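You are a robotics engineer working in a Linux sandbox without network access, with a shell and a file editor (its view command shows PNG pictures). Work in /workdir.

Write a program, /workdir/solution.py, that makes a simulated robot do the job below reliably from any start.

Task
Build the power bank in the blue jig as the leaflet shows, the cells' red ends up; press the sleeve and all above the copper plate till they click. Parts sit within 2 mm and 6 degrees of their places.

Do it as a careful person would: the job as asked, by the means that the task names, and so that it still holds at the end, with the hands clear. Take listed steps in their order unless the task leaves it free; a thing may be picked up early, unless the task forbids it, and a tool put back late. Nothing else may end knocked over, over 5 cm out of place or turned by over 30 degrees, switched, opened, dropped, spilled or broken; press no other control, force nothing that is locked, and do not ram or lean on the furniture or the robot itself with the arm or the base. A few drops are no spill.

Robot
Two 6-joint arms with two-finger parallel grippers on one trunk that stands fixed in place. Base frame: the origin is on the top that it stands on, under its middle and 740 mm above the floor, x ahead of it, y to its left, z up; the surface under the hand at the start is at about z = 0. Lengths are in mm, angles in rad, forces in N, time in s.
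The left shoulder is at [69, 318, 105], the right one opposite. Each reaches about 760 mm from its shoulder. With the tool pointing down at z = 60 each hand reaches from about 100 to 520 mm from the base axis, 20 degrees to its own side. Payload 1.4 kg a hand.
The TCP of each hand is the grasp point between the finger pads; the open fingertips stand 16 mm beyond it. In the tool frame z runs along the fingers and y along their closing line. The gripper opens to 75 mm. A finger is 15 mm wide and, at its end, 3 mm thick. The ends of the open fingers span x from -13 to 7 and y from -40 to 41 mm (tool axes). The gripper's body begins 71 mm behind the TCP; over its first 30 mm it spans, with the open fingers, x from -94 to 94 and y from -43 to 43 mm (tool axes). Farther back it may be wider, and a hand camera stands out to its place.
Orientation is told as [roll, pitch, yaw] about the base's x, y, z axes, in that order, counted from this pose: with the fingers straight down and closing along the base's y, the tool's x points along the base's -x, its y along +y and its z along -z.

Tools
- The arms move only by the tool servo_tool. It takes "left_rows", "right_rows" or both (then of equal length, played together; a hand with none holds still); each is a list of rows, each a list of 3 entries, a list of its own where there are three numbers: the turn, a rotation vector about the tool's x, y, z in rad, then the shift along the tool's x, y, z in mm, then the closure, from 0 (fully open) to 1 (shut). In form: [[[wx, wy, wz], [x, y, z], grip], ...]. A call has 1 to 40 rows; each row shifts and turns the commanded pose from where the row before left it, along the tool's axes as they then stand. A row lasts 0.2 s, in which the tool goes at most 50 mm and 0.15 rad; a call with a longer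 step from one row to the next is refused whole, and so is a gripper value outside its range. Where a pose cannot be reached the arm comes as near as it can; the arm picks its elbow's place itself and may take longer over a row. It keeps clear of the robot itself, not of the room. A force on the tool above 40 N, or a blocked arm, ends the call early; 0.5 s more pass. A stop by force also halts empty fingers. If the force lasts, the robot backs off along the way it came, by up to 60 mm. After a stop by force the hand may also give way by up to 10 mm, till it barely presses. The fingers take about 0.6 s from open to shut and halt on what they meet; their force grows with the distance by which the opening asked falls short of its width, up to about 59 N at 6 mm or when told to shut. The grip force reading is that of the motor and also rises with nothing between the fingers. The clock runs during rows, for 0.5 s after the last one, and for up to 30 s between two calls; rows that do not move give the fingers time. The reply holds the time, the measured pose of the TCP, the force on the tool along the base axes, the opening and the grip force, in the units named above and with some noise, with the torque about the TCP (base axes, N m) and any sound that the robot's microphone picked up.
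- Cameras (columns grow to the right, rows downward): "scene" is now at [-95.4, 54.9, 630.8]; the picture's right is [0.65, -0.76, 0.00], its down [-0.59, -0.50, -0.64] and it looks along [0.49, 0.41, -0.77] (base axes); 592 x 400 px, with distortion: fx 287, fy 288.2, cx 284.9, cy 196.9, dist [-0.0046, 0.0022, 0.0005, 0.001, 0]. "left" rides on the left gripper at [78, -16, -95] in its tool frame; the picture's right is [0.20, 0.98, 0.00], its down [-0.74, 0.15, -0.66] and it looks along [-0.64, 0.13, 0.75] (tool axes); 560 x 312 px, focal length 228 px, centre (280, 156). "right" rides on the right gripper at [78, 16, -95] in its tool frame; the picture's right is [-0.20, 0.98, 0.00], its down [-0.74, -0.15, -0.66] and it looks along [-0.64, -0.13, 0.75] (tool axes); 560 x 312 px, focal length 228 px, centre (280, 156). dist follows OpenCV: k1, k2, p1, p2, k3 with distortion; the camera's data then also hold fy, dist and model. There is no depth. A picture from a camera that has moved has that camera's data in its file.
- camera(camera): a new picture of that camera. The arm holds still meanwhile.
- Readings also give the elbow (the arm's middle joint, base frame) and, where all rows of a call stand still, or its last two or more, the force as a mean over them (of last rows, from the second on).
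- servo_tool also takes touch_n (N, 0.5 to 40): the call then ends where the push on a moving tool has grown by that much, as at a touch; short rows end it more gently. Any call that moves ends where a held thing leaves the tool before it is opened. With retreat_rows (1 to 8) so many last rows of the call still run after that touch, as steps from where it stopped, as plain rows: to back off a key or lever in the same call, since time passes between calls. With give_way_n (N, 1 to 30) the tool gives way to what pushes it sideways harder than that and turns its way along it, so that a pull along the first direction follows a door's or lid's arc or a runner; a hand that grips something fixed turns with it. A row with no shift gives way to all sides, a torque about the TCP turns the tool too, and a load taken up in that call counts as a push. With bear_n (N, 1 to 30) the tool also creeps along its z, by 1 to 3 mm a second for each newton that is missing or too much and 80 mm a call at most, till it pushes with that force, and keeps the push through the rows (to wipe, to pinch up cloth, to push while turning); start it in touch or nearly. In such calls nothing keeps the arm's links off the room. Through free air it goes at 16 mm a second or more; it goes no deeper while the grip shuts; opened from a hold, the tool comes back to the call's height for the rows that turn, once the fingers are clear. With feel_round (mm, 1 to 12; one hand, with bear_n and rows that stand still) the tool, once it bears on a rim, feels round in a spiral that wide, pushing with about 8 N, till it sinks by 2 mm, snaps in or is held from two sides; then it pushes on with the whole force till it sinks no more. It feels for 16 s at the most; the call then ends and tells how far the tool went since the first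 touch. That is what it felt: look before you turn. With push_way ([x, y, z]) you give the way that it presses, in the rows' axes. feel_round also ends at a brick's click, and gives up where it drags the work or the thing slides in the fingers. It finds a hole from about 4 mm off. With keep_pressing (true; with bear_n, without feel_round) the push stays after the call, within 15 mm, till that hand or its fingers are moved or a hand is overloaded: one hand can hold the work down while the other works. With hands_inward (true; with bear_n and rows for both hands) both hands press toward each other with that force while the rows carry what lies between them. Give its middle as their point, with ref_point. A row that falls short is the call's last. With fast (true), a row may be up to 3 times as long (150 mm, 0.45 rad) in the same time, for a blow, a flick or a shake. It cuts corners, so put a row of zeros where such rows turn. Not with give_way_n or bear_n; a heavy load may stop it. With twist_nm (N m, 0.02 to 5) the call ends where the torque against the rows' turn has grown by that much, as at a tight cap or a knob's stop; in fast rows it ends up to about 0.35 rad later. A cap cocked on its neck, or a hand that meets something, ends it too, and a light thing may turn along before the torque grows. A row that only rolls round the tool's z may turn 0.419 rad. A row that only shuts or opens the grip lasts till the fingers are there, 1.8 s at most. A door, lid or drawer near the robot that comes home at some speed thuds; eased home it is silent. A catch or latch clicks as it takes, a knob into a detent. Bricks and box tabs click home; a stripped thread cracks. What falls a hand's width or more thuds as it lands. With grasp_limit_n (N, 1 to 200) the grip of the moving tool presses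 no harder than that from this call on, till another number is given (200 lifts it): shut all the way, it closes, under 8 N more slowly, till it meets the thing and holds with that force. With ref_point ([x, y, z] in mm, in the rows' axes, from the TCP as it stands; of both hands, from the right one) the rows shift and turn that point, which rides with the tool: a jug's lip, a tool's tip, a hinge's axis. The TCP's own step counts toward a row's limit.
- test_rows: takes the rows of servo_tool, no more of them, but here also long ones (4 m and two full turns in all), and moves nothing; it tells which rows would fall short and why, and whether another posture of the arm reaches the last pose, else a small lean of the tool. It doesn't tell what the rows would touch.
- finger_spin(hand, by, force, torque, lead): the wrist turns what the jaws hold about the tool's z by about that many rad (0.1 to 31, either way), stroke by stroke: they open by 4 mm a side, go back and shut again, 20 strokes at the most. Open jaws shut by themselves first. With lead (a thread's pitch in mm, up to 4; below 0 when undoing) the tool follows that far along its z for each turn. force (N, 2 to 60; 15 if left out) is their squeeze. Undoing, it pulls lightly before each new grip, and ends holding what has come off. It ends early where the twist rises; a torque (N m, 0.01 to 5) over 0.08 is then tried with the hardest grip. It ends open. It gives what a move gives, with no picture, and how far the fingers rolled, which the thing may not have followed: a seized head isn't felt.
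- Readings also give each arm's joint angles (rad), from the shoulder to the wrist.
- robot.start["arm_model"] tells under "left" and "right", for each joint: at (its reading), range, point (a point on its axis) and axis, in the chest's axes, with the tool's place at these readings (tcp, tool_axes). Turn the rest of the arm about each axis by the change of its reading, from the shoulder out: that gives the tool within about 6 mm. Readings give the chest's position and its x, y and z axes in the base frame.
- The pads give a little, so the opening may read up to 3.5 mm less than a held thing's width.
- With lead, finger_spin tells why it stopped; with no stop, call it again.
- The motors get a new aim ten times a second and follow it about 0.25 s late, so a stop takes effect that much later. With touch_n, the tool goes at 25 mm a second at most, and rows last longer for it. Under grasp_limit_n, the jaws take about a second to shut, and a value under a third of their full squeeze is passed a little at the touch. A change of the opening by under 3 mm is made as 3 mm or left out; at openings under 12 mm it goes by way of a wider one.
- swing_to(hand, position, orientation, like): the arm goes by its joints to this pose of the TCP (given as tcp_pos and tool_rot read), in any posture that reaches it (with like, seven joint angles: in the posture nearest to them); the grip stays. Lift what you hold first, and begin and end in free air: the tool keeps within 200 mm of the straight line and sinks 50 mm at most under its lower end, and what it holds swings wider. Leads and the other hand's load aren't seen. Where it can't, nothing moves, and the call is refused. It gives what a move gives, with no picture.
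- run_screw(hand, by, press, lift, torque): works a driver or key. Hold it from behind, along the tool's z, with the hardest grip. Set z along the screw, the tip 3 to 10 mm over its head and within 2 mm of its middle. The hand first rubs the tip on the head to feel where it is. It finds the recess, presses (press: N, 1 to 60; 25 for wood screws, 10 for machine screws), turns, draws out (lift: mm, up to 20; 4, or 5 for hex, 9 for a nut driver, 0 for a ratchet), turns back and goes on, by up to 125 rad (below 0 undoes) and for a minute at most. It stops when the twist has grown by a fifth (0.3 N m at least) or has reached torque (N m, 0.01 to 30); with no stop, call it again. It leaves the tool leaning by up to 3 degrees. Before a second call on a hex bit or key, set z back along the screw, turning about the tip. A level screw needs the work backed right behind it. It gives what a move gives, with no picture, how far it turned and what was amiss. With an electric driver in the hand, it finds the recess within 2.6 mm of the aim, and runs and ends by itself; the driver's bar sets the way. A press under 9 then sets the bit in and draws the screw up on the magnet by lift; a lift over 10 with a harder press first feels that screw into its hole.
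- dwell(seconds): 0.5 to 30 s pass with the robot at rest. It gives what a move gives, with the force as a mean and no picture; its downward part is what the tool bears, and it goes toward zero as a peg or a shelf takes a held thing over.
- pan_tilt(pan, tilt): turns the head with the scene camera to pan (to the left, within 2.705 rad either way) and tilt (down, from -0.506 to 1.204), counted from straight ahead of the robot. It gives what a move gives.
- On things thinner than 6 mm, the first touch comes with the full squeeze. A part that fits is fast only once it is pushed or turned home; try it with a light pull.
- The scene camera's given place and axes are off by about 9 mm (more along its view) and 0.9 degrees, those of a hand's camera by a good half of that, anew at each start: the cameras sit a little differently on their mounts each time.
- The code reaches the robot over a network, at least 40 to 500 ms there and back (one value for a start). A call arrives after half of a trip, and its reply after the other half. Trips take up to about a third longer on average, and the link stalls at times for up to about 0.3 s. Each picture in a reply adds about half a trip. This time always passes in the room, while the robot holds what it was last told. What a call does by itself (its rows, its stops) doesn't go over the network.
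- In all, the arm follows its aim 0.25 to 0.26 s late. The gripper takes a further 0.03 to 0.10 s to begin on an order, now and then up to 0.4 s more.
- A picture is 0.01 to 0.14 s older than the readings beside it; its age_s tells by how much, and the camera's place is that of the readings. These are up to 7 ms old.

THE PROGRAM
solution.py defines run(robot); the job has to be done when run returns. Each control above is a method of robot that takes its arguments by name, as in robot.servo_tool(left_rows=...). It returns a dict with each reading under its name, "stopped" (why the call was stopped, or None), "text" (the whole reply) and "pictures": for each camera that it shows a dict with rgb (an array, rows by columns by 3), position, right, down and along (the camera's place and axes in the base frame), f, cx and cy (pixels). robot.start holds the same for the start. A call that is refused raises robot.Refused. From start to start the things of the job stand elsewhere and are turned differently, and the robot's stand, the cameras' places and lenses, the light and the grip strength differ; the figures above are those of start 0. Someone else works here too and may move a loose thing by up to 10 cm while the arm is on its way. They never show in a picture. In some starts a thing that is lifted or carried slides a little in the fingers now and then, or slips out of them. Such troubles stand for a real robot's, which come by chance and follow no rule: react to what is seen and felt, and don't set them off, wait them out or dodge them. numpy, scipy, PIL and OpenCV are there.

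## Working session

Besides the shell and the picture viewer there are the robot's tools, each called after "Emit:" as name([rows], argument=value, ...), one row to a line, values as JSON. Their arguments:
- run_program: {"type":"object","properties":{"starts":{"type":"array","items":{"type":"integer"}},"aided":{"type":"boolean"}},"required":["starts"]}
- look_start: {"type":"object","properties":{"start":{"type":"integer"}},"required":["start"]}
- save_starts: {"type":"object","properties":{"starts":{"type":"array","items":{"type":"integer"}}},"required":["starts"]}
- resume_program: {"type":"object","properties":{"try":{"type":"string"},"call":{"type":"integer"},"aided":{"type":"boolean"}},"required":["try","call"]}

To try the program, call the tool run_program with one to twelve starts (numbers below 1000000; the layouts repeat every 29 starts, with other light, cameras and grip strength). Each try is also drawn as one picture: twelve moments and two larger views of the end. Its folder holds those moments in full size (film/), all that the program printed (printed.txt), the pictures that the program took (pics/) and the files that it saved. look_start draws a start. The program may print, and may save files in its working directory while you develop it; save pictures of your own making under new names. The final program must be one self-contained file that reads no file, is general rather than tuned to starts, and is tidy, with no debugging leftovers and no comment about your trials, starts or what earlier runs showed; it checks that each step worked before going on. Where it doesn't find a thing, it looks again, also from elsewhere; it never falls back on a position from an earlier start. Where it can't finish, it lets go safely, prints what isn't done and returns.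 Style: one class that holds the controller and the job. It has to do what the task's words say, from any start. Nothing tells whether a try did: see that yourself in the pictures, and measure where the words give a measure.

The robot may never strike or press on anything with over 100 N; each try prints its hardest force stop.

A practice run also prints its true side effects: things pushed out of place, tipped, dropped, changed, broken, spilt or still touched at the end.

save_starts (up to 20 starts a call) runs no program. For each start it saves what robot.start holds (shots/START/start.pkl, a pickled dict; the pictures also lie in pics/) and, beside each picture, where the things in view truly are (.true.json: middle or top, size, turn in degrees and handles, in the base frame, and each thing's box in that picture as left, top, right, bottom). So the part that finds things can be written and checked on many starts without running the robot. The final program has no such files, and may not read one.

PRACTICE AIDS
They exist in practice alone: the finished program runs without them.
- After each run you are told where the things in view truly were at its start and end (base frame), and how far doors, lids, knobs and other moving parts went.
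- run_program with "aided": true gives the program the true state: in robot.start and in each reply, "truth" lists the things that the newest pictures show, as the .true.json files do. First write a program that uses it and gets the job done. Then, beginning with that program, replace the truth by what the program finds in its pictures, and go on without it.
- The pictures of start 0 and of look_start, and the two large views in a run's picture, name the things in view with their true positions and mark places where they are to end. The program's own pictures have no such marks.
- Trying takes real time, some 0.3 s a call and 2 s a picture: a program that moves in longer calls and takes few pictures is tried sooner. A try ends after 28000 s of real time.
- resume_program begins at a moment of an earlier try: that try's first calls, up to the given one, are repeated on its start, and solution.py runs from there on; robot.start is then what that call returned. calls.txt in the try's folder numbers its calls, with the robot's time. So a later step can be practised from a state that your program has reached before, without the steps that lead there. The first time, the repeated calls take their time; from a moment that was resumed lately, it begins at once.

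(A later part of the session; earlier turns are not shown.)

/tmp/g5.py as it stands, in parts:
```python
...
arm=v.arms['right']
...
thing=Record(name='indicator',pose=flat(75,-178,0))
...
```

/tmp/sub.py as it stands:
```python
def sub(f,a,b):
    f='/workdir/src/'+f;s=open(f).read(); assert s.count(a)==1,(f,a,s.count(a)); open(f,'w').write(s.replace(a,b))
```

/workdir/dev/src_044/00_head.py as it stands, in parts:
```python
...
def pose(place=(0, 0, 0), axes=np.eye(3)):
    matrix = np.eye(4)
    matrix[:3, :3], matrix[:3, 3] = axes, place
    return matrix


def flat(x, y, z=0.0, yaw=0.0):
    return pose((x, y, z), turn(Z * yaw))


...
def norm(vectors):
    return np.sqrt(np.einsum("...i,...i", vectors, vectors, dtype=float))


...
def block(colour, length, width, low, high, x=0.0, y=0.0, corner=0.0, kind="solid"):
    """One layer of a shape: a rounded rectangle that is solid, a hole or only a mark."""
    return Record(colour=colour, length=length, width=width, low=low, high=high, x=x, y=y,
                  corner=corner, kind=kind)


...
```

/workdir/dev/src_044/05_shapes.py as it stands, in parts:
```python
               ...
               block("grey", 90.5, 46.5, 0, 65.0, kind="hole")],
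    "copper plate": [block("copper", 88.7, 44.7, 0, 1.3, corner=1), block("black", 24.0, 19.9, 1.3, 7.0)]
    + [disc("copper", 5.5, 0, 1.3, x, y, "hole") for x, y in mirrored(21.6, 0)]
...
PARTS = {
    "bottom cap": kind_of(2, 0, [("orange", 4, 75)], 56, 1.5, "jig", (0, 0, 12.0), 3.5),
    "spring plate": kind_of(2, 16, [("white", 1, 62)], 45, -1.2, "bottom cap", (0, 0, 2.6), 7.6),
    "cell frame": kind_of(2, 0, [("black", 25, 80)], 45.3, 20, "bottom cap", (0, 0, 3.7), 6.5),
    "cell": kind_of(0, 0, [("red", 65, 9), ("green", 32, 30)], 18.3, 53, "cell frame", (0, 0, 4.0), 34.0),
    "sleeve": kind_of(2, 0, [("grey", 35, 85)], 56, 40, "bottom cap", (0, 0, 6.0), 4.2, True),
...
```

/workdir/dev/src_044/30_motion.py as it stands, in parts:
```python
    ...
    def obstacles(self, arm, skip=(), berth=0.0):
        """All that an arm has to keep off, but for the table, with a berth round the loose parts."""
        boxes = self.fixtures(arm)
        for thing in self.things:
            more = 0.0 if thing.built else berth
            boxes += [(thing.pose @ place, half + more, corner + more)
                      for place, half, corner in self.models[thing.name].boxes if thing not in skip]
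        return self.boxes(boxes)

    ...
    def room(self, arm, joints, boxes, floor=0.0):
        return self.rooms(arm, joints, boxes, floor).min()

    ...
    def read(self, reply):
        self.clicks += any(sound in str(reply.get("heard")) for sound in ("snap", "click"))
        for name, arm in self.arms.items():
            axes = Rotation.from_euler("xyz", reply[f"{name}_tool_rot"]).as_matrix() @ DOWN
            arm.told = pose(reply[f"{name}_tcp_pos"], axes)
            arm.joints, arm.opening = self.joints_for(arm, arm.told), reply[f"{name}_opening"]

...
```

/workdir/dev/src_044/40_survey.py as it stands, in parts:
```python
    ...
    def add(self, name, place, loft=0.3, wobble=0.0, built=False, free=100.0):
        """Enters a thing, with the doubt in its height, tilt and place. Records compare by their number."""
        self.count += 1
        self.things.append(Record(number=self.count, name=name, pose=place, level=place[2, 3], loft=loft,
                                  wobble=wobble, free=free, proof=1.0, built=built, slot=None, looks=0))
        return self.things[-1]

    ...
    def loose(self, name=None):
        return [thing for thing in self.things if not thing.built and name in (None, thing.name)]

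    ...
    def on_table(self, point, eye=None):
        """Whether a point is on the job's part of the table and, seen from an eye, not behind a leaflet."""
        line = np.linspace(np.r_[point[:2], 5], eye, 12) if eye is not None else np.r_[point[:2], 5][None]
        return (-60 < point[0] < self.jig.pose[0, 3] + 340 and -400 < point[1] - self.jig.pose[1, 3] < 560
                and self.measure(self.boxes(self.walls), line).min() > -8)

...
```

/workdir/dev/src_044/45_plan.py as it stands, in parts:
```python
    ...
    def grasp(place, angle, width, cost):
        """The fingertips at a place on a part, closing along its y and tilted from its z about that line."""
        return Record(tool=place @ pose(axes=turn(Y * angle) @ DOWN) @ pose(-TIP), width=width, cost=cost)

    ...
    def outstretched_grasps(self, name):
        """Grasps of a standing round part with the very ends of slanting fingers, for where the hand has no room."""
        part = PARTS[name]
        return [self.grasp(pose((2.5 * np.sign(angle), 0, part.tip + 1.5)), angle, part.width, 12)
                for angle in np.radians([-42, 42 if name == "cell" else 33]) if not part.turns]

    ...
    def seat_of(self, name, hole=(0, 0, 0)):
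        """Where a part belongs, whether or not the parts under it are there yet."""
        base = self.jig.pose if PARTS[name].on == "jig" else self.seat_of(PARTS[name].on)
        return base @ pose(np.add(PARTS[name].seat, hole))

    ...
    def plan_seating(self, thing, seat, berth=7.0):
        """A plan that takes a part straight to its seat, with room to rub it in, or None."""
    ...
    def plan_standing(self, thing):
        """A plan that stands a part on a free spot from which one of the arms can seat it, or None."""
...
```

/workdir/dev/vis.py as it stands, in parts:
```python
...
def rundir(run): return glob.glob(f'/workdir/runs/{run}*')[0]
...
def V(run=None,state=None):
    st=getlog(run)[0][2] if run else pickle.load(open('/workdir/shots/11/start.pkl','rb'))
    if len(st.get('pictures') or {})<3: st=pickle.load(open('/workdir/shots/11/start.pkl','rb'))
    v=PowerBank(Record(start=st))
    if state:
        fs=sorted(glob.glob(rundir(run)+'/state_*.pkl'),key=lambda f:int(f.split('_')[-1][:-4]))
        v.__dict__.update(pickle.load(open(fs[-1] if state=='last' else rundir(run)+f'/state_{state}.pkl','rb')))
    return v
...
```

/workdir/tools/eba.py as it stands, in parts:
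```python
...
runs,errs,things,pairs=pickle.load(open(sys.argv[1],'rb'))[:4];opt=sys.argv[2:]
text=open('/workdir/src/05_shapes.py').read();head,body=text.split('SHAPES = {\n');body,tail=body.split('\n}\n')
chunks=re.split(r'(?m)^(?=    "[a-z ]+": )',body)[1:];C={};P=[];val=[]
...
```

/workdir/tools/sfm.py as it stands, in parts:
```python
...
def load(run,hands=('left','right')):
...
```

Emit:
run_program(starts=[224,230,231,232,233,234,235,236,237,238,239])

```text
start 224: the program ran to its end; ended at 2287 s after 923 calls; force stops 0; side effects: none; picture: runs/044_start224/film.png
truly, at the start (base frame, mm): bottom cap middle [349.0, 82.0, 5.0], turned 174.0 degrees; spring plate middle [233.0, -99.0, 18.0], turned -89.0 degrees; cell frame middle [7.0, 98.0, 38.0], turned -24.0 degrees; round cell middle [85.0, 160.0, 33.0], turned -163.0 degrees; round cell middle [281.0, 319.0, 33.0], turned 132.0 degrees; round cell middle [363.0, 220.0, 33.0], turned 112.0 degrees; round cell middle [365.0, 168.0, 33.0], turned -164.0 degrees; round cell middle [259.0, 80.0, 33.0], turned 85.0 degrees; round cell middle [128.0, 161.0, 33.0], turned -144.0 degrees; round cell middle [96.0, -58.0, 33.0], turned 57.0 degrees; round cell middle [258.0, 0.0, 33.0], turned 12.0 degrees; copper contact plate middle [310.0, -98.0, 21.0], turned -89.0 degrees; outer sleeve middle [413.0, 385.0, 33.0], turned 127.0 degrees; charging board middle [388.0, -97.0, 21.0], turned -89.0 degrees; charge indicator middle [136.0, -150.0, 6.0], turned -109.0 degrees; torch module middle [418.0, 20.0, 6.0], turned -56.0 degrees
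truly, at the end (base frame, mm): bottom cap middle [210.0, 60.0, 17.0], turned 90.0 degrees; copper contact plate middle [210.0, 59.0, 90.0], turned -90.0 degrees; outer sleeve middle [210.0, 60.0, 52.0], turned 90.0 degrees; charging board middle [210.0, 59.0, 97.0], turned -90.0 degrees; charge indicator middle [210.0, 84.0, 100.0], turned -80.0 degrees; torch module middle [218.0, 54.0, 100.0], turned -23.0 degrees; button cap middle [200.0, 48.0, 101.0], turned -156.0 degrees; top cap middle [210.0, 60.0, 94.0], turned -90.0 degrees; port cover middle [210.0, 29.0, 107.0], turned -90.0 degrees
The power bank is built.

start 230: the program ran to its end; ended at 18 s after 14 calls; force stops 0; side effects: none; picture: runs/044_start230/film.png
truly, at the start (base frame, mm): bottom cap middle [482.0, 277.0, 5.0], turned -3.0 degrees; spring plate middle [231.0, -129.0, 18.0], turned -91.0 degrees; cell frame middle [362.0, 188.0, 38.0], turned -59.0 degrees; round cell middle [209.0, -18.0, 33.0], turned -13.0 degrees; round cell middle [315.0, 322.0, 33.0], turned -124.0 degrees; round cell middle [208.0, 20.0, 33.0], turned 111.0 degrees; round cell middle [361.0, 344.0, 33.0], turned -135.0 degrees; round cell middle [143.0, 234.0, 33.0], turned 44.0 degrees; round cell middle [148.0, 48.0, 33.0], turned -110.0 degrees; round cell middle [311.0, 37.0, 33.0], turned 26.0 degrees; round cell middle [184.0, 193.0, 33.0], turned -40.0 degrees; copper contact plate middle [309.0, -130.0, 21.0], turned -91.0 degrees; outer sleeve middle [453.0, 138.0, 33.0], turned -84.0 degrees; charging board middle [387.0, -131.0, 21.0], turned -91.0 degrees; charge indicator middle [120.0, -21.0, 6.0], turned -48.0 degrees; torch module middle [469.0, -181.0, 6.0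], turned -52.0 degrees
truly, at the end (base frame, mm): bottom cap middle [482.0, 277.0, 5.0], turned -3.0 degrees; spring plate middle [231.0, -129.0, 18.0], turned -91.0 degrees; cell frame middle [362.0, 188.0, 38.0], turned -59.0 degrees; round cell middle [209.0, -18.0, 33.0], turned -13.0 degrees; round cell middle [315.0, 322.0, 33.0], turned -124.0 degrees; round cell middle [208.0, 20.0, 33.0], turned 111.0 degrees; round cell middle [361.0, 344.0, 33.0], turned -135.0 degrees; round cell middle [148.0, 48.0, 33.0], turned -110.0 degrees; round cell middle [311.0, 37.0, 33.0], turned 26.0 degrees; round cell middle [184.0, 193.0, 33.0], turned -40.0 degrees; copper contact plate middle [309.0, -130.0, 21.0], turned -91.0 degrees; outer sleeve middle [453.0, 138.0, 33.0], turned -84.0 degrees; charging board middle [387.0, -131.0, 21.0], turned -91.0 degrees; charge indicator middle [120.0, -21.0, 6.0], turned -48.0 degrees; torch module middle [469.0, -181.0, 6.0], turned -52.0 degrees; button cap middle [112.0, -169.0, 5.0], turned -134.0 degrees
Not done: bottom cap, spring plate, cell frame, cell, cell, cell, cell, cell, cell, cell, cell, sleeve, copper plate, board, button, torch, indicator, top cap, port cover

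start 231: the program ran to its end; ended at 1117 s after 559 calls; force stops 0; side effects: none; picture: runs/044_start231/film.png
truly, at the start (base frame, mm): bottom cap middle [349.0, 34.0, 5.0], turned -92.0 degrees; spring plate middle [205.0, -130.0, 18.0], turned -89.0 degrees; cell frame middle [356.0, 175.0, 38.0], turned -84.0 degrees; round cell middle [183.0, 20.0, 33.0], turned 54.0 degrees; round cell middle [363.0, 339.0, 33.0], turned 11.0 degrees; round cell middle [429.0, -124.0, 33.0], turned -117.0 degrees; round cell middle [95.0, 38.0, 33.0], turned -102.0 degrees; round cell middle [141.0, 220.0, 33.0], turned 123.0 degrees; round cell middle [366.0, 255.0, 33.0], turned -170.0 degrees; round cell middle [271.0, 335.0, 33.0], turned 57.0 degrees; round cell middle [433.0, 254.0, 33.0], turned -138.0 degrees; copper contact plate middle [283.0, -128.0, 21.0], turned -89.0 degrees; outer sleeve middle [453.0, 161.0, 33.0], turned -100.0 degrees; charging board middle [361.0, -127.0, 21.0], turned -89.0 degrees; charge indicator middle [435.0, -298.0, 6.0], turned -146.0 degrees; torch module middle [190.0, -35.0, 6.0], turned -52.0 degrees
truly, at the end (base frame, mm): bottom cap middle [260.0, 10.0, 17.0], turned -90.0 degrees; cell frame middle [260.0, 10.0, 54.0], turned -91.0 degrees; round cell middle [271.0, 42.0, 52.0], turned 24.0 degrees; round cell middle [249.0, -22.0, 52.0], turned -79.0 degrees; round cell middle [271.0, 21.0, 52.0], turned -46.0 degrees; round cell middle [249.0, 42.0, 52.0], turned -30.0 degrees; round cell middle [249.0, 21.0, 52.0], turned -50.0 degrees; round cell middle [271.0, -1.0, 52.0], turned 93.0 degrees; round cell middle [271.0, -22.0, 52.0], turned -31.0 degrees; round cell middle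 [249.0, -1.0, 52.0], turned 169.0 degrees; copper contact plate middle [260.0, 9.0, 90.0], turned -91.0 degrees; outer sleeve middle [260.0, 10.0, 52.0], turned -90.0 degrees; charging board middle [260.0, 9.0, 97.0], turned -91.0 degrees; charge indicator middle [261.0, 34.0, 100.0], turned -85.0 degrees; torch module middle [268.0, 4.0, 100.0], turned -156.0 degrees; button cap middle [250.0, -1.0, 101.0], turned 89.0 degrees
The power bank is built.

start 232: the program ran to its end; ended at 4416 s after 1299 calls; force stops 0; side effects: none; picture: runs/044_start232/film.png
truly, at the start (base frame, mm): bottom cap middle [365.0, 407.0, 5.0], turned -87.0 degrees; spring plate middle [271.0, 270.0, 18.0], turned -92.0 degrees; cell frame middle [366.0, 498.0, 38.0], turned 179.0 degrees; round cell middle [440.0, 686.0, 33.0], turned 8.0 degrees; round cell middle [390.0, 658.0, 33.0], turned -31.0 degrees; round cell middle [96.0, 573.0, 33.0], turned 85.0 degrees; round cell middle [151.0, 509.0, 33.0], turned -12.0 degrees; round cell middle [399.0, 610.0, 33.0], turned -20.0 degrees; round cell middle [347.0, 594.0, 33.0], turned 9.0 degrees; round cell middle [120.0, 746.0, 33.0], turned 31.0 degrees; copper contact plate middle [349.0, 267.0, 21.0], turned -92.0 degrees; outer sleeve middle [462.0, 578.0, 33.0], turned -82.0 degrees; charging board middle [427.0, 265.0, 21.0], turned -92.0 degrees; torch module middle [491.0, 117.0, 6.0], turned -108.0 degrees; button cap middle [115.0, 164.0, 5.0], turned -119.0 degrees; top cap middle [454.0, 402.0, 13.0], turned -85.0 degrees
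truly, at the end (base frame, mm): bottom cap middle [260.0, 410.0, 17.0], turned -90.0 degrees; cell frame middle [259.0, 409.0, 54.0], turned -90.0 degrees; round cell middle [248.0, 377.0, 52.0], turned 0.0 degrees; round cell middle [270.0, 377.0, 52.0], turned -105.0 degrees; copper contact plate middle [349.0, 267.0, 21.0], turned -92.0 degrees; outer sleeve middle [513.0, 628.0, 33.0], turned -73.0 degrees; charging board middle [427.0, 265.0, 21.0], turned -92.0 degrees; torch module middle [491.0, 117.0, 6.0], turned -108.0 degrees; button cap middle [115.0, 164.0, 5.0], turned -119.0 degrees; top cap middle [454.0, 402.0, 13.0], turned -85.0 degrees; port cover middle [423.0, 170.0, 20.0], turned -92.0 degrees
Not done: sleeve, copper plate, board, button, torch, indicator, top cap, port cover

start 233: the program ran to its end; ended at 1352 s after 714 calls; force stops 0; side effects: none; picture: runs/044_start233/film.png
truly, at the start (base frame, mm): bottom cap middle [353.0, 46.0, 5.0], turned -96.0 degrees; spring plate middle [240.0, -90.0, 18.0], turned -90.0 degrees; cell frame middle [433.0, 199.0, 38.0], turned 6.0 degrees; round cell middle [173.0, 80.0, 33.0], turned 153.0 degrees; round cell middle [349.0, 247.0, 33.0], turned 151.0 degrees; round cell middle [220.0, 365.0, 33.0], turned -22.0 degrees; round cell middle [397.0, 139.0, 33.0], turned 124.0 degrees; round cell middle [112.0, 81.0, 33.0], turned 59.0 degrees; round cell middle [78.0, -91.0, 33.0], turned 164.0 degrees; round cell middle [181.0, 8.0, 33.0], turned 110.0 degrees; copper contact plate middle [318.0, -90.0, 21.0], turned -90.0 degrees; outer sleeve middle [441.0, 327.0, 33.0], turned -154.0 degrees; charging board middle [396.0, -90.0, 21.0], turned -90.0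 degrees; charge indicator middle [473.0, -235.0, 6.0], turned -2.0 degrees; torch module middle [233.0, -224.0, 6.0], turned -1.0 degrees; button cap middle [492.0, -176.0, 5.0], turned -102.0 degrees
truly, at the end (base frame, mm): bottom cap middle [260.0, 60.0, 17.0], turned -90.0 degrees; copper contact plate middle [261.0, 59.0, 90.0], turned -90.0 degrees; outer sleeve middle [260.0, 60.0, 52.0], turned 90.0 degrees; charging board middle [261.0, 59.0, 97.0], turned -90.0 degrees; charge indicator middle [261.0, 84.0, 100.0], turned 49.0 degrees; torch module middle [269.0, 54.0, 100.0], turned 134.0 degrees; button cap middle [251.0, 49.0, 101.0], turned -59.0 degrees; top cap middle [260.0, 60.0, 94.0], turned -90.0 degrees; port cover middle [260.0, 29.0, 107.0], turned -90.0 degrees; rubber keymat middle [318.0, -318.0, 18.0], turned -90.0 degrees; front housing middle [240.0, -355.0, 20.0], turned -90.0 degrees; display module middle [318.0, -394.0, 18.0], turned -90.0 degrees
The power bank is built.

start 234: the program ran to its end; ended at 985 s after 558 calls; force stops 0; side effects: none; picture: runs/044_start234/film.png
truly, at the start (base frame, mm): bottom cap middle [337.0, 18.0, 5.0], turned -94.0 degrees; spring plate middle [242.0, -183.0, 18.0], turned -84.0 degrees; cell frame middle [357.0, 307.0, 38.0], turned 88.0 degrees; round cell middle [347.0, 193.0, 33.0], turned 12.0 degrees; round cell middle [139.0, -66.0, 33.0], turned -118.0 degrees; round cell middle [98.0, 138.0, 33.0], turned 143.0 degrees; round cell middle [167.0, 326.0, 33.0], turned -171.0 degrees; round cell middle [427.0, 268.0, 33.0], turned -83.0 degrees; round cell middle [390.0, 166.0, 33.0], turned -14.0 degrees; round cell middle [349.0, 147.0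, 33.0], turned -80.0 degrees; round cell middle [190.0, -36.0, 33.0], turned 170.0 degrees; copper contact plate middle [319.0, -175.0, 21.0], turned -84.0 degrees; outer sleeve middle [460.0, 175.0, 33.0], turned -90.0 degrees; charging board middle [397.0, -167.0, 21.0], turned -84.0 degrees; charge indicator middle [171.0, -191.0, 6.0], turned 48.0 degrees; torch module middle [330.0, -83.0, 6.0], turned -32.0 degrees
truly, at the end (base frame, mm): bottom cap middle [260.0, 10.0, 17.0], turned -90.0 degrees; cell frame middle [260.0, 10.0, 54.0], turned -90.0 degrees; round cell middle [250.0, 21.0, 52.0], turned -79.0 degrees; round cell middle [250.0, 42.0, 52.0], turned -56.0 degrees; round cell middle [250.0, -1.0, 52.0], turned 124.0 degrees; round cell middle [250.0, -22.0, 52.0], turned 176.0 degrees; copper contact plate middle [260.0, 10.0, 90.0], turned -91.0 degrees; outer sleeve middle [260.0, 10.0, 52.0], turned -90.0 degrees; charging board middle [260.0, 10.0, 97.0], turned -91.0 degrees; charge indicator middle [261.0, 35.0, 100.0], turned 104.0 degrees; torch module middle [268.0, 5.0, 100.0], turned -16.0 degrees; button cap middle [250.0, -1.0, 101.0], turned -122.0 degrees; top cap middle [260.0, 10.0, 94.0], turned -90.0 degrees; port cover middle [260.0, -20.0, 107.0], turned -90.0 degrees
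The power bank is built.

start 235: the program ran to its end; ended at 1241 s after 585 calls; force stops 0; side effects: none; picture: runs/044_start235/film.png
truly, at the start (base frame, mm): bottom cap middle [304.0, -60.0, 5.0], turned -90.0 degrees; spring plate middle [191.0, -189.0, 18.0], turned -88.0 degrees; cell frame middle [-9.0, 150.0, 38.0], turned 40.0 degrees; round cell middle [97.0, -4.0, 33.0], turned -177.0 degrees; round cell middle [314.0, 45.0, 33.0], turned -66.0 degrees; round cell middle [106.0, 68.0, 33.0], turned -163.0 degrees; round cell middle [126.0, 154.0, 33.0], turned 96.0 degrees; round cell middle [376.0, 43.0, 33.0], turned -68.0 degrees; round cell middle [144.0, -51.0, 33.0], turned -164.0 degrees; round cell middle [325.0, 253.0, 33.0], turned -21.0 degrees; round cell middle [349.0, 326.0, 33.0], turned 39.0 degrees; copper contact plate middle [269.0, -187.0, 21.0], turned -88.0 degrees; outer sleeve middle [338.0, 142.0, 33.0], turned 134.0 degrees; charging board middle [347.0, -185.0, 21.0], turned -88.0 degrees; charge indicator middle [75.0, -132.0, 6.0], turned -60.0 degrees; torch module middle [298.0, -346.0, 6.0], turned 93.0 degrees
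truly, at the end (base frame, mm): bottom cap middle [210.0, -40.0, 17.0], turned -90.0 degrees; round cell middle [199.0, -8.0, 52.0], turned -121.0 degrees; round cell middle [221.0, -8.0, 52.0], turned -179.0 degrees; round cell middle [221.0, -73.0, 52.0], turned -80.0 degrees; copper contact plate middle [211.0, -41.0, 90.0], turned -90.0 degrees; outer sleeve middle [210.0, -40.0, 52.0], turned 91.0 degrees; charging board middle [211.0, -41.0, 97.0], turned -90.0 degrees; charge indicator middle [75.0, -132.0, 6.0], turned -60.0 degrees; top cap middle [418.0, -42.0, 13.0], turned -96.0 degrees; port cover middle [349.0, -280.0, 20.0], turned -88.0 degrees; rubber keymat middle [268.0, -418.0, 18.0], turned -90.0 degrees; circuit parts rest middle [270.0, -222.0, 8.0], turned -88.0 degrees
Not done: button, torch, indicator, top cap, port cover

start 236: the program ran to its end; ended at 1417 s after 731 calls; force stops 0; side effects: none; picture: runs/044_start236/film.png
truly, at the start (base frame, mm): bottom cap middle [366.0, 184.0, 5.0], turned -91.0 degrees; spring plate middle [284.0, 25.0, 18.0], turned -90.0 degrees; cell frame middle [423.0, 524.0, 38.0], turned -81.0 degrees; round cell middle [287.0, 575.0, 33.0], turned 54.0 degrees; round cell middle [208.0, 187.0, 33.0], turned 108.0 degrees; round cell middle [490.0, 296.0, 33.0], turned 80.0 degrees; round cell middle [183.0, 296.0, 33.0], turned -56.0 degrees; round cell middle [131.0, 446.0, 33.0], turned -75.0 degrees; round cell middle [111.0, 147.0, 33.0], turned -24.0 degrees; round cell middle [4.0, 146.0, 9.0], turned 132.0 degrees; copper contact plate middle [362.0, 25.0, 21.0], turned -90.0 degrees; outer sleeve middle [450.0, 390.0, 33.0], turned 66.0 degrees; charging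 board middle [440.0, 25.0, 21.0], turned -90.0 degrees; charge indicator middle [316.0, 275.0, 6.0], turned 163.0 degrees; torch module middle [494.0, 145.0, 6.0], turned 167.0 degrees; top cap middle [438.0, 194.0, 13.0], turned -91.0 degrees
truly, at the end (base frame, mm): bottom cap middle [260.0, 210.0, 17.0], turned 90.0 degrees; outer sleeve middle [260.0, 210.0, 52.0], turned -90.0 degrees; charge indicator middle [259.0, 235.0, 100.0], turned 149.0 degrees; torch module middle [267.0, 205.0, 100.0], turned -156.0 degrees; button cap middle [249.0, 199.0, 101.0], turned 75.0 degrees; top cap middle [260.0, 210.0, 94.0], turned -90.0 degrees; port cover middle [260.0, 180.0, 107.0], turned -90.0 degrees
The power bank is built.

start 237: the program ran to its end; ended at 1244 s after 634 calls; force stops 0; side effects: none; picture: runs/044_start237/film.png
truly, at the start (base frame, mm): bottom cap middle [347.0, 61.0, 5.0], turned -96.0 degrees; spring plate middle [252.0, -175.0, 18.0], turned -94.0 degrees; cell frame middle [146.0, -45.0, 38.0], turned 63.0 degrees; round cell middle [175.0, 241.0, 33.0], turned 179.0 degrees; round cell middle [337.0, 227.0, 33.0], turned -104.0 degrees; round cell middle [261.0, 88.0, 33.0], turned -86.0 degrees; round cell middle [335.0, 292.0, 33.0], turned 147.0 degrees; round cell middle [62.0, 105.0, 33.0], turned 31.0 degrees; round cell middle [135.0, 159.0, 33.0], turned 42.0 degrees; round cell middle [405.0, 265.0, 33.0], turned -35.0 degrees; round cell middle [197.0, 86.0, 33.0], turned 152.0 degrees; copper contact plate middle [329.0, -180.0, 21.0], turned -94.0 degrees; outer sleeve middle [427.0, 186.0, 33.0], turned -33.0 degrees; charging board middle [407.0, -185.0, 21.0], turned -94.0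 degrees; charge indicator middle [75.0, -178.0, 6.0], turned 19.0 degrees; top cap middle [454.0, -21.0, 13.0], turned -102.0 degrees
truly, at the end (base frame, mm): bottom cap middle [260.0, 10.0, 17.0], turned -90.0 degrees; cell frame middle [260.0, 10.0, 54.0], turned 90.0 degrees; round cell middle [271.0, -1.0, 52.0], turned 42.0 degrees; round cell middle [249.0, -22.0, 52.0], turned -166.0 degrees; round cell middle [271.0, 42.0, 52.0], turned -144.0 degrees; round cell middle [249.0, -1.0, 52.0], turned 82.0 degrees; round cell middle [249.0, 21.0, 52.0], turned 12.0 degrees; round cell middle [271.0, 21.0, 52.0], turned -7.0 degrees; round cell middle [271.0, -22.0, 52.0], turned -101.0 degrees; round cell middle [249.0, 42.0, 52.0], turned -166.0 degrees; copper contact plate middle [260.0, 10.0, 90.0], turned -89.0 degrees; outer sleeve middle [260.0, 10.0, 52.0], turned -90.0 degrees; charge indicator middle [259.0, 35.0, 100.0], turned 108.0 degrees; torch module middle [268.0, 5.0, 100.0], turned -178.0 degrees; button cap middle [250.0, -1.0, 101.0], turned 3.0 degrees; top cap middle [260.0, 10.0, 94.0], turned -90.0 degrees
The power bank is built.

start 238: the program ran to its end; ended at 1638 s after 736 calls; force stops 0; side effects: none; picture: runs/044_start238/film.png
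truly, at the start (base frame, mm): bottom cap middle [353.0, 195.0, 5.0], turned -77.0 degrees; spring plate middle [184.0, 11.0, 18.0], turned -89.0 degrees; cell frame middle [279.0, 565.0, 38.0], turned -8.0 degrees; round cell middle [198.0, 182.0, 33.0], turned -170.0 degrees; round cell middle [429.0, 444.0, 33.0], turned 137.0 degrees; round cell middle [167.0, 416.0, 33.0], turned 107.0 degrees; round cell middle [101.0, 506.0, 33.0], turned -72.0 degrees; round cell middle [141.0, 181.0, 33.0], turned -84.0 degrees; round cell middle [339.0, 492.0, 33.0], turned -64.0 degrees; round cell middle [331.0, 415.0, 33.0], turned -159.0 degrees; round cell middle [381.0, 463.0, 33.0], turned -54.0 degrees; copper contact plate middle [262.0, 13.0, 21.0], turned -89.0 degrees; outer sleeve middle [415.0, 335.0, 33.0], turned -160.0 degrees; charging board middle [340.0, 14.0, 21.0], turned -89.0 degrees; charge indicator middle [347.0, 198.0, 9.0], turned 19.0 degrees; torch module middle [145.0, 321.0, 6.0], turned -62.0 degrees
truly, at the end (base frame, mm): bottom cap middle [260.0, 210.0, 17.0], turned 90.0 degrees; outer sleeve middle [260.0, 210.0, 52.0], turned 90.0 degrees; charging board middle [260.0, 211.0, 97.0], turned -90.0 degrees; charge indicator middle [259.0, 236.0, 100.0], turned 171.0 degrees; torch module middle [268.0, 206.0, 100.0], turned -63.0 degrees; button cap middle [250.0, 200.0, 101.0], turned -77.0 degrees; top cap middle [260.0, 210.0, 94.0], turned -90.0 degrees; port cover middle [260.0, 180.0, 107.0], turned -89.0 degrees
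The power bank is built.

start 239: the program ran to its end; ended at 1296 s after 657 calls; force stops 0; side effects: none; picture: runs/044_start239/film.png
truly, at the start (base frame, mm): bottom cap middle [310.0, -100.0, 5.0], turned -75.0 degrees; spring plate middle [190.0, -240.0, 18.0], turned -90.0 degrees; cell frame middle [392.0, 207.0, 38.0], turned -24.0 degrees; round cell middle [118.0, 64.0, 33.0], turned 69.0 degrees; round cell middle [109.0, 175.0, 33.0], turned 174.0 degrees; round cell middle [48.0, 158.0, 33.0], turned -50.0 degrees; round cell middle [125.0, 17.0, 33.0], turned -79.0 degrees; round cell middle [309.0, 129.0, 33.0], turned 132.0 degrees; round cell middle [247.0, 243.0, 33.0], turned -26.0 degrees; round cell middle [299.0, 1.0, 33.0], turned -126.0 degrees; round cell middle [82.0, -150.0, 33.0], turned -158.0 degrees; copper contact plate middle [268.0, -240.0, 21.0], turned -90.0 degrees; outer sleeve middle [410.0, 75.0, 33.0], turned -90.0 degrees; charging board middle [346.0, -240.0, 21.0], turned -90.0 degrees; charge indicator middle [128.0, -98.0, 6.0], turned 33.0 degrees; torch module middle [72.0, -49.0, 6.0], turned 98.0 degrees
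truly, at the end (base frame, mm): bottom cap middle [210.0, -90.0, 17.0], turned -90.0 degrees; cell frame middle [210.0, -90.0, 54.0], turned -90.0 degrees; copper contact plate middle [210.0, -91.0, 90.0], turned -91.0 degrees; outer sleeve middle [210.0, -90.0, 52.0], turned -90.0 degrees; charging board middle [210.0, -91.0, 97.0], turned -91.0 degrees; charge indicator middle [210.0, -66.0, 100.0], turned 3.0 degrees; torch module middle [218.0, -96.0, 100.0], turned -129.0 degrees; button cap middle [199.0, -102.0, 101.0], turned -75.0 degrees; top cap middle [210.0, -90.0, 94.0], turned -90.0 degrees; port cover middle [210.0, -120.0, 107.0], turned -90.0 degrees; circuit parts rest middle [268.0, -275.0, 8.0], turned -90.0 degrees
The power bank is built.
```

```bash
cd /workdir; python - <<'E'
import cv2,glob,numpy as np
key=lambda p:int(p.split('/')[-1].split('_')[0])
fs=sorted(glob.glob('runs/044_start230/pics/*_scene.png'),key=key)
ims=[cv2.resize(cv2.imread(f),(444,300),interpolation=cv2.INTER_AREA) for f in fs][:6]
ims+=[np.zeros_like(ims[0])]*6
cv2.imwrite('view/a.png',np.vstack([np.hstack(ims[k:k+3]) for k in (0,3)]))
for run,out,pick in (('235','b',lambda f:f[-24:]),('232','c',lambda f:f[150::len(f)//36][:24])):
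    fs=sorted([p for p in glob.glob(f'runs/044_start{run}/pics/*.png') if 'scene' not in p],key=key);print(run,len(fs))
    ims=[]
    for f in pick(fs):
        im=cv2.imread(f)[::-1,::-1].copy();cv2.putText(im,str(key(f)),(3,22),0,.9,(0,255,255),2);ims.append(cv2.resize(im,None,fx=.6,fy=.6,interpolation=cv2.INTER_AREA))
    ims+=[np.zeros_like(ims[0])]*24
    cv2.imwrite(f'view/{out}.png',np.vstack([np.hstack(ims[k:k+4]) for k in range(0,24,4)]))
E
tail -50 runs/044_start235/calls.txt | awk '{printf "%s:%s:%s ",$1,$2,substr($4,1,3)}'; ls -la --time-style=full-iso runs/044_start*/film.png | awk '{print $7,$9}' | cut -c1-8,19-
```

```text
235 173
232 540
536:1096.8:ser 537:1096.9:cam 538:1102.8:ser 539:1103.0:cam 540:1107.2:ser 541:1107.3:cam 542:1111.3:ser 543:1111.4:cam 544:1117.5:ser 545:1117.6:cam 546:1123.8:ser 547:1127.8:ser 548:1127.9:cam 549:1132.2:ser 550:1132.3:cam 551:1136.4:ser 552:1136.6:cam 553:1142.4:ser 554:1142.6:cam 555:1148.0:ser 556:1148.1:cam 557:1153.0:ser 558:1153.1:cam 559:1158.3:ser 560:1161.6:ser 561:1161.7:cam 562:1168.9:ser 563:1169.0:cam 564:1176.1:ser 565:1181.1:ser 566:1181.2:cam 567:1186.9:ser 568:1187.0:cam 569:1191.1:ser 570:1191.2:cam 571:1195.5:ser 572:1195.6:cam 573:1199.7:ser 574:1199.8:cam 575:1207.2:ser 576:1207.3:cam 577:1214.2:ser 578:1220.3:ser 579:1220.4:cam 580:1223.7:ser 581:1223.8:cam 582:1233.7:ser 583:1234.7:ser 584:1234.9:cam 585:1241.3:ser 00:00:00 runs/044_start224/film.png
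00:00:00 runs/044_start230/film.png
00:00:00 runs/044_start231/film.png
00:00:00 runs/044_start232/film.png
00:00:00 runs/044_start233/film.png
00:00:00 runs/044_start234/film.png
00:00:00 runs/044_start235/film.png
00:00:00 runs/044_start236/film.png
00:00:00 runs/044_start237/film.png
00:00:00 runs/044_start238/film.png
00:00:00 runs/044_start239/film.png
```

View /workdir/view/a.png

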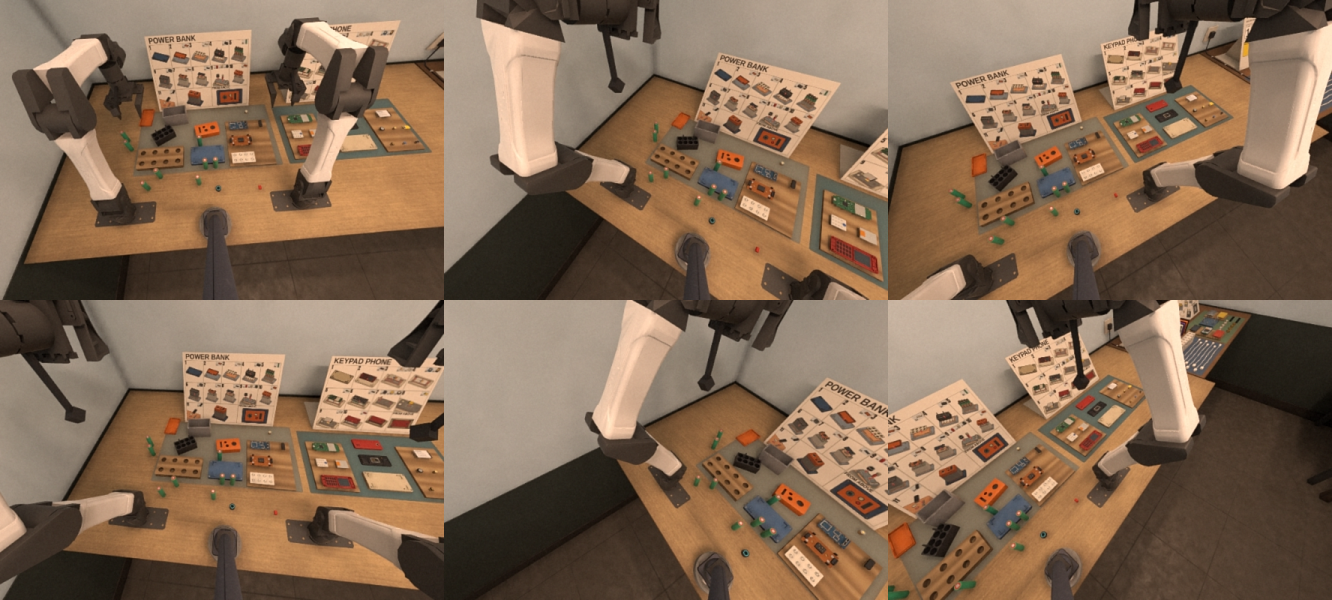

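View /workdir/view/b.png

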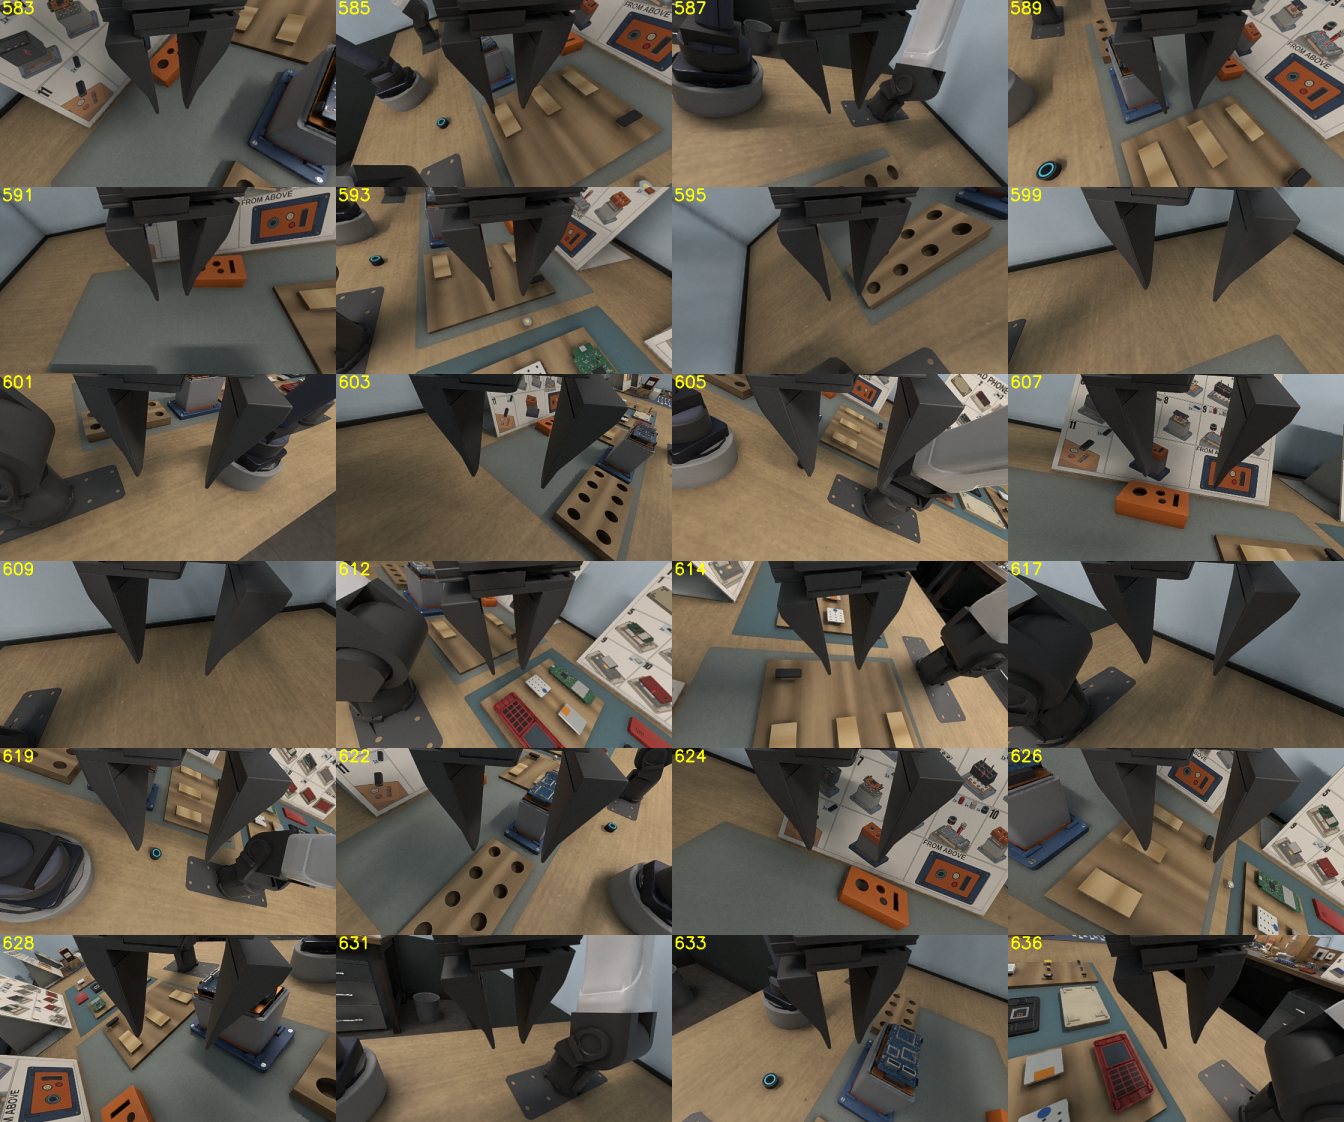

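View /workdir/view/c.png

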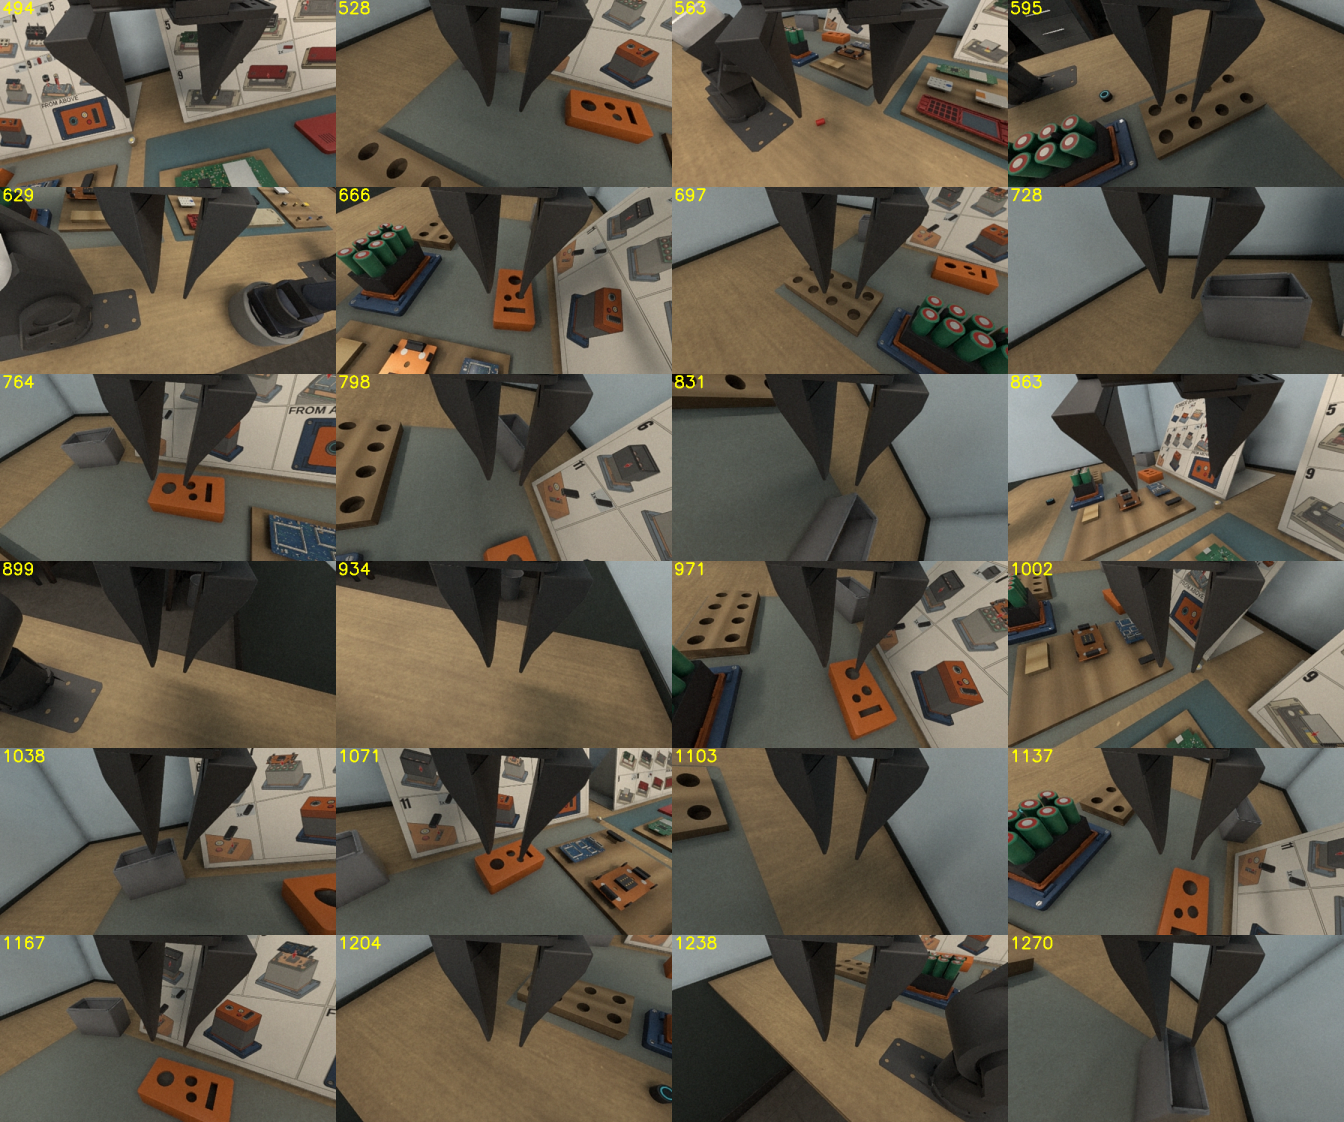

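```bash
cd /workdir && cat > /tmp/w.py <<'E'
import cv2,glob,numpy as np
def tones(f):
    im=cv2.GaussianBlur(cv2.imread(f)[...,::-1].astype(np.float32),(0,0),.7);l=np.log(im+10)
    return np.dstack([l[...,0]-l[...,1],l[...,2]-l[...,1],l.mean(2)])[::3,::3].reshape(-1,3)
def shift(s,w):
    for _ in range(4):
        near=s[(np.linalg.norm(s[:,:2]-w[:2],axis=1)<.11)&(s[:,2]>3.9)]
        w=np.median(near,0) if len(near)>300 else w
    return w,len(near)/len(s)
key=lambda p:int(p.split('/')[-1].split('_')[0])
rows=[]
for r in sorted(glob.glob('runs/04[0-4]_*')):
    fs=sorted(glob.glob(r+'/pics/*_scene.png'),key=key)[1:3]
    for f in fs:
        s=tones(f);a,n=shift(s,np.array([.16,-.29,4.75]))
        lit=s[s[:,2]>3.9];warm=lit[:,0]-lit[:,1];lo,hi=np.percentile(warm,(70,90))
        b,m=shift(s,np.median(lit[(warm>=lo)&(warm<=hi)],0))
        rows.append(b)
        if np.abs(a-b).max()>.012: print(r[5:],a.round(2),round(n,2),b.round(2),round(m,2))
print(len(rows),np.min(rows,0).round(2),np.max(rows,0).round(2),np.std(rows,0).round(2))
for c in ('left','right'):
    out=[]
    for r in sorted(glob.glob('runs/04[0-4]_*')):
        f=sorted(glob.glob(r+f'/pics/*_{c}.png'),key=key)[:6]
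        if f: out.append(np.median([shift(tones(x),np.array([.16,-.29,4.75]))[0] for x in f],0))
    print(c,np.min(out,0).round(2),np.max(out,0).round(2))
fs=sorted(glob.glob('runs/044_start235/pics/*.png'),key=key)
ims=[cv2.resize(cv2.imread(f),(666,450)) for f in fs if 'scene' in f][:3]+[cv2.resize(cv2.imread(sorted(glob.glob('runs/044_start235/film/*'))[-1]),(666,450))]
cv2.imwrite('view/a.png',np.vstack([np.hstack(ims[:2]),np.hstack(ims[2:4])]))
E
python /tmp/w.py; grep -l '"button' shots/*/pics/*.true.json | wc -l; python - <<'E'
import glob,json
for d in sorted(glob.glob('/workdir/shots/*')):
    n=int(d.split('/')[-1])
    if n%29==235%29:
        for f in glob.glob(d+'/pics/*.true.json'):
            j=json.load(open(f)); j=j if isinstance(j,list) else j.get('things',j)
            print(n,[str(t)[:120] for t in j if 'button' in str(t)])
E
```

```text
044_start230 [ 0.19 -0.19  4.78] 0.33 [ 0.33 -0.42  4.77] 0.2
044_start230 [ 0.21 -0.21  4.57] 0.42 [ 0.33 -0.42  4.74] 0.27
82 [ 0.08 -0.42  4.6 ] [ 0.33 -0.2   5.07] [0.04 0.04 0.1 ]
left [ 0.1  -0.33  4.57] [ 0.23 -0.2   5.03]
right [ 0.08 -0.34  4.48] [ 0.26 -0.22  5.01]
27
3 []
3 []
3 []
```

View /workdir/view/a.png

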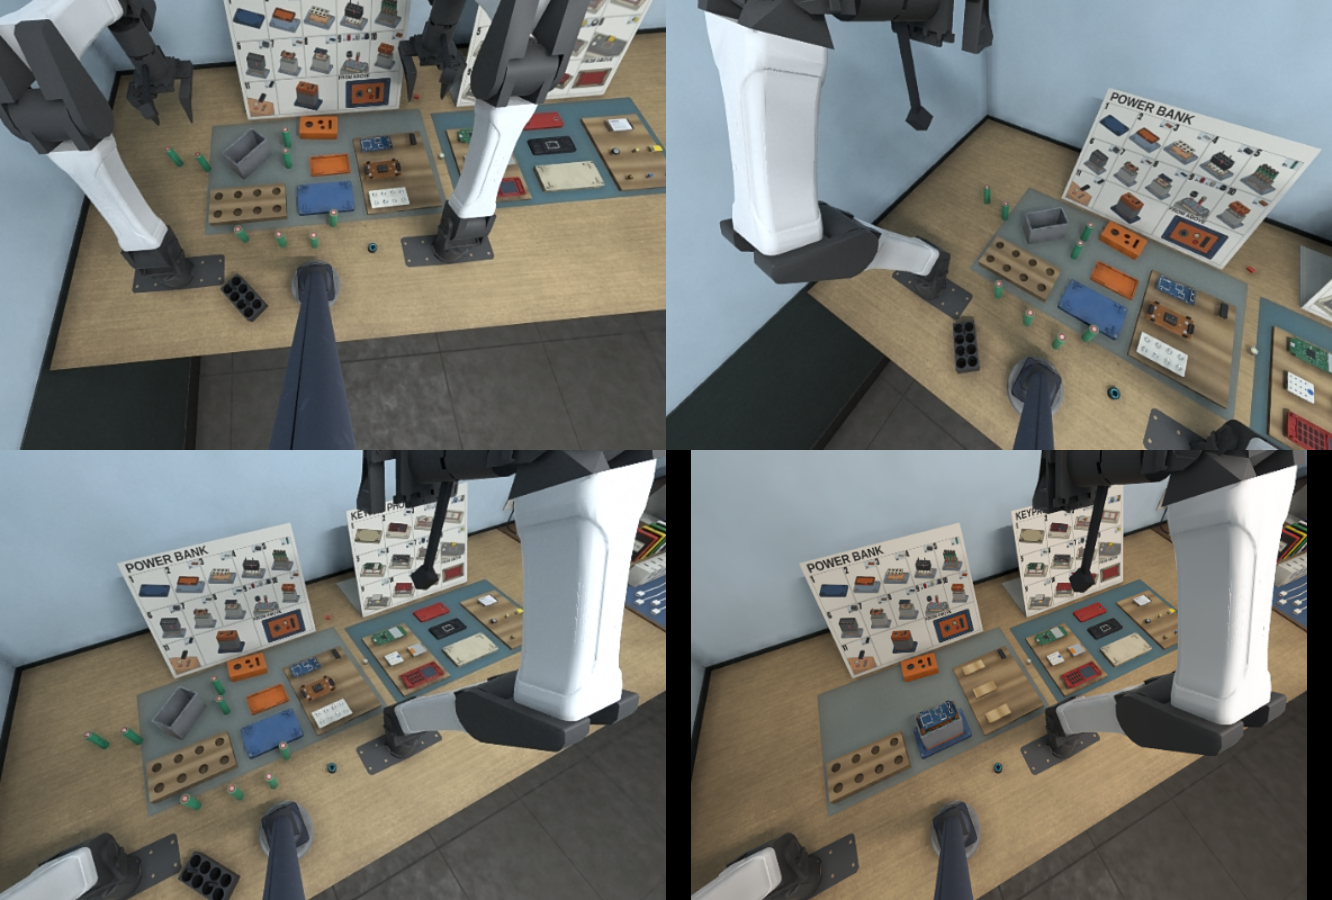

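```bash
cd /workdir && cat > /tmp/e4.py <<'E'
exec(open('/tmp/sub.py').read())
sub('05_shapes.py','''    "copper plate": [block("copper", 88.7''','''    "loose sleeve": [block("grey", 100, 56, 0, 65.0, corner=3.9), block("grey", 90.5, 46.5, 0.1, 65.0, kind="hole")],
    "copper plate": [block("copper", 88.7''')
sub('30_motion.py','''            more = 0.0 if thing.built else berth
''','''            more = 0.0 if thing.built else berth
            shape = "loose sleeve" if thing.name == "sleeve" and not thing.built else thing.name
''')
sub('30_motion.py','for place, half, corner in self.models[thing.name].boxes if thing not in skip]','for place, half, corner in self.models[shape].boxes if thing not in skip]')
sub('45_plan.py','''        """Grasps of a standing round part with the very ends of slanting fingers, for where the hand has no room."""
        part = PARTS[name]
''','''        """Grasps of a standing part with the very ends of slanting fingers, for where the hand has no room."""
        part = PARTS[name]
        if name == "sleeve":
            return [self.grasp(flat(x, 0, 52, np.pi / 2), angle, 5, 12)
                    for x in (-47.6, 47.6) for angle in np.radians([0, -16, 16, -28, 28, -40, 40])]
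''')
E
python /tmp/e4.py; cat > /tmp/s5.py <<'E'
exec(open('/workdir/dev/vis.py').read())
run=[d.split('/')[-1] for d in sorted(glob.glob('/workdir/runs/04[02]_*')) if int(d[-3:])%29==232%29][0]
L=open(rundir(run)+'/log.txt').read().split('\n');st=[l for l in L if 'built cell ' in l][-1].split()[2]
v=V(run,st);print(run,v.jig.pose[:3,3],[(p[:3,3].round(),np.round(h)) for p,h,_ in v.walls])
for t in v.loose('sleeve'): v.things.remove(t)
s=v.add('sleeve',flat(513,628,0,np.radians(-73)))
print('on table',v.on_table((513,628)),v.on_table((513,628),np.array([380,600,220.])))
for pinched in (False,True):
    v.pinched=pinched
    for f in (lambda:v.plan_seating(s,v.seat_of('sleeve')),lambda:v.plan_standing(s)):
        a=f();print(pinched,a and (a.arm.name,round(a.cost,1),a.grasp.width,(a.pick.place@a.grasp.tool)[:3,2:].T,a.pick.opening,a.put.place[:3,3],a.put.opening))
E
python /tmp/s5.py
```

```text
040_start203 [261.19 410.58   0.13] [(array([   0., 1490.,    0.]), array([2000,  500, 2000])), (array([ 655., -189.,  137.]), array([ 60., 230., 200.])), (array([674., 333., 137.]), array([ 60., 230., 200.])), (array([268.,  -6.,   4.]), array([ 75, 110,   4])), (array([268.,  -6.,  12.]), array([ 60, 100,  12]))]
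on table True True
False None
False ('left', np.float64(26.7), 5, array([[  0.45,   0.14,  -0.88],
       [520.13, 580.4 ,  67.48]]), 22, array([120.  , 556.53,   0.  ]), 21)
True None
True ('left', np.float64(26.7), 5, array([[  0.45,   0.14,  -0.88],
       [520.13, 580.4 ,  67.48]]), 22, array([120.  , 556.53,   0.  ]), 21)
```

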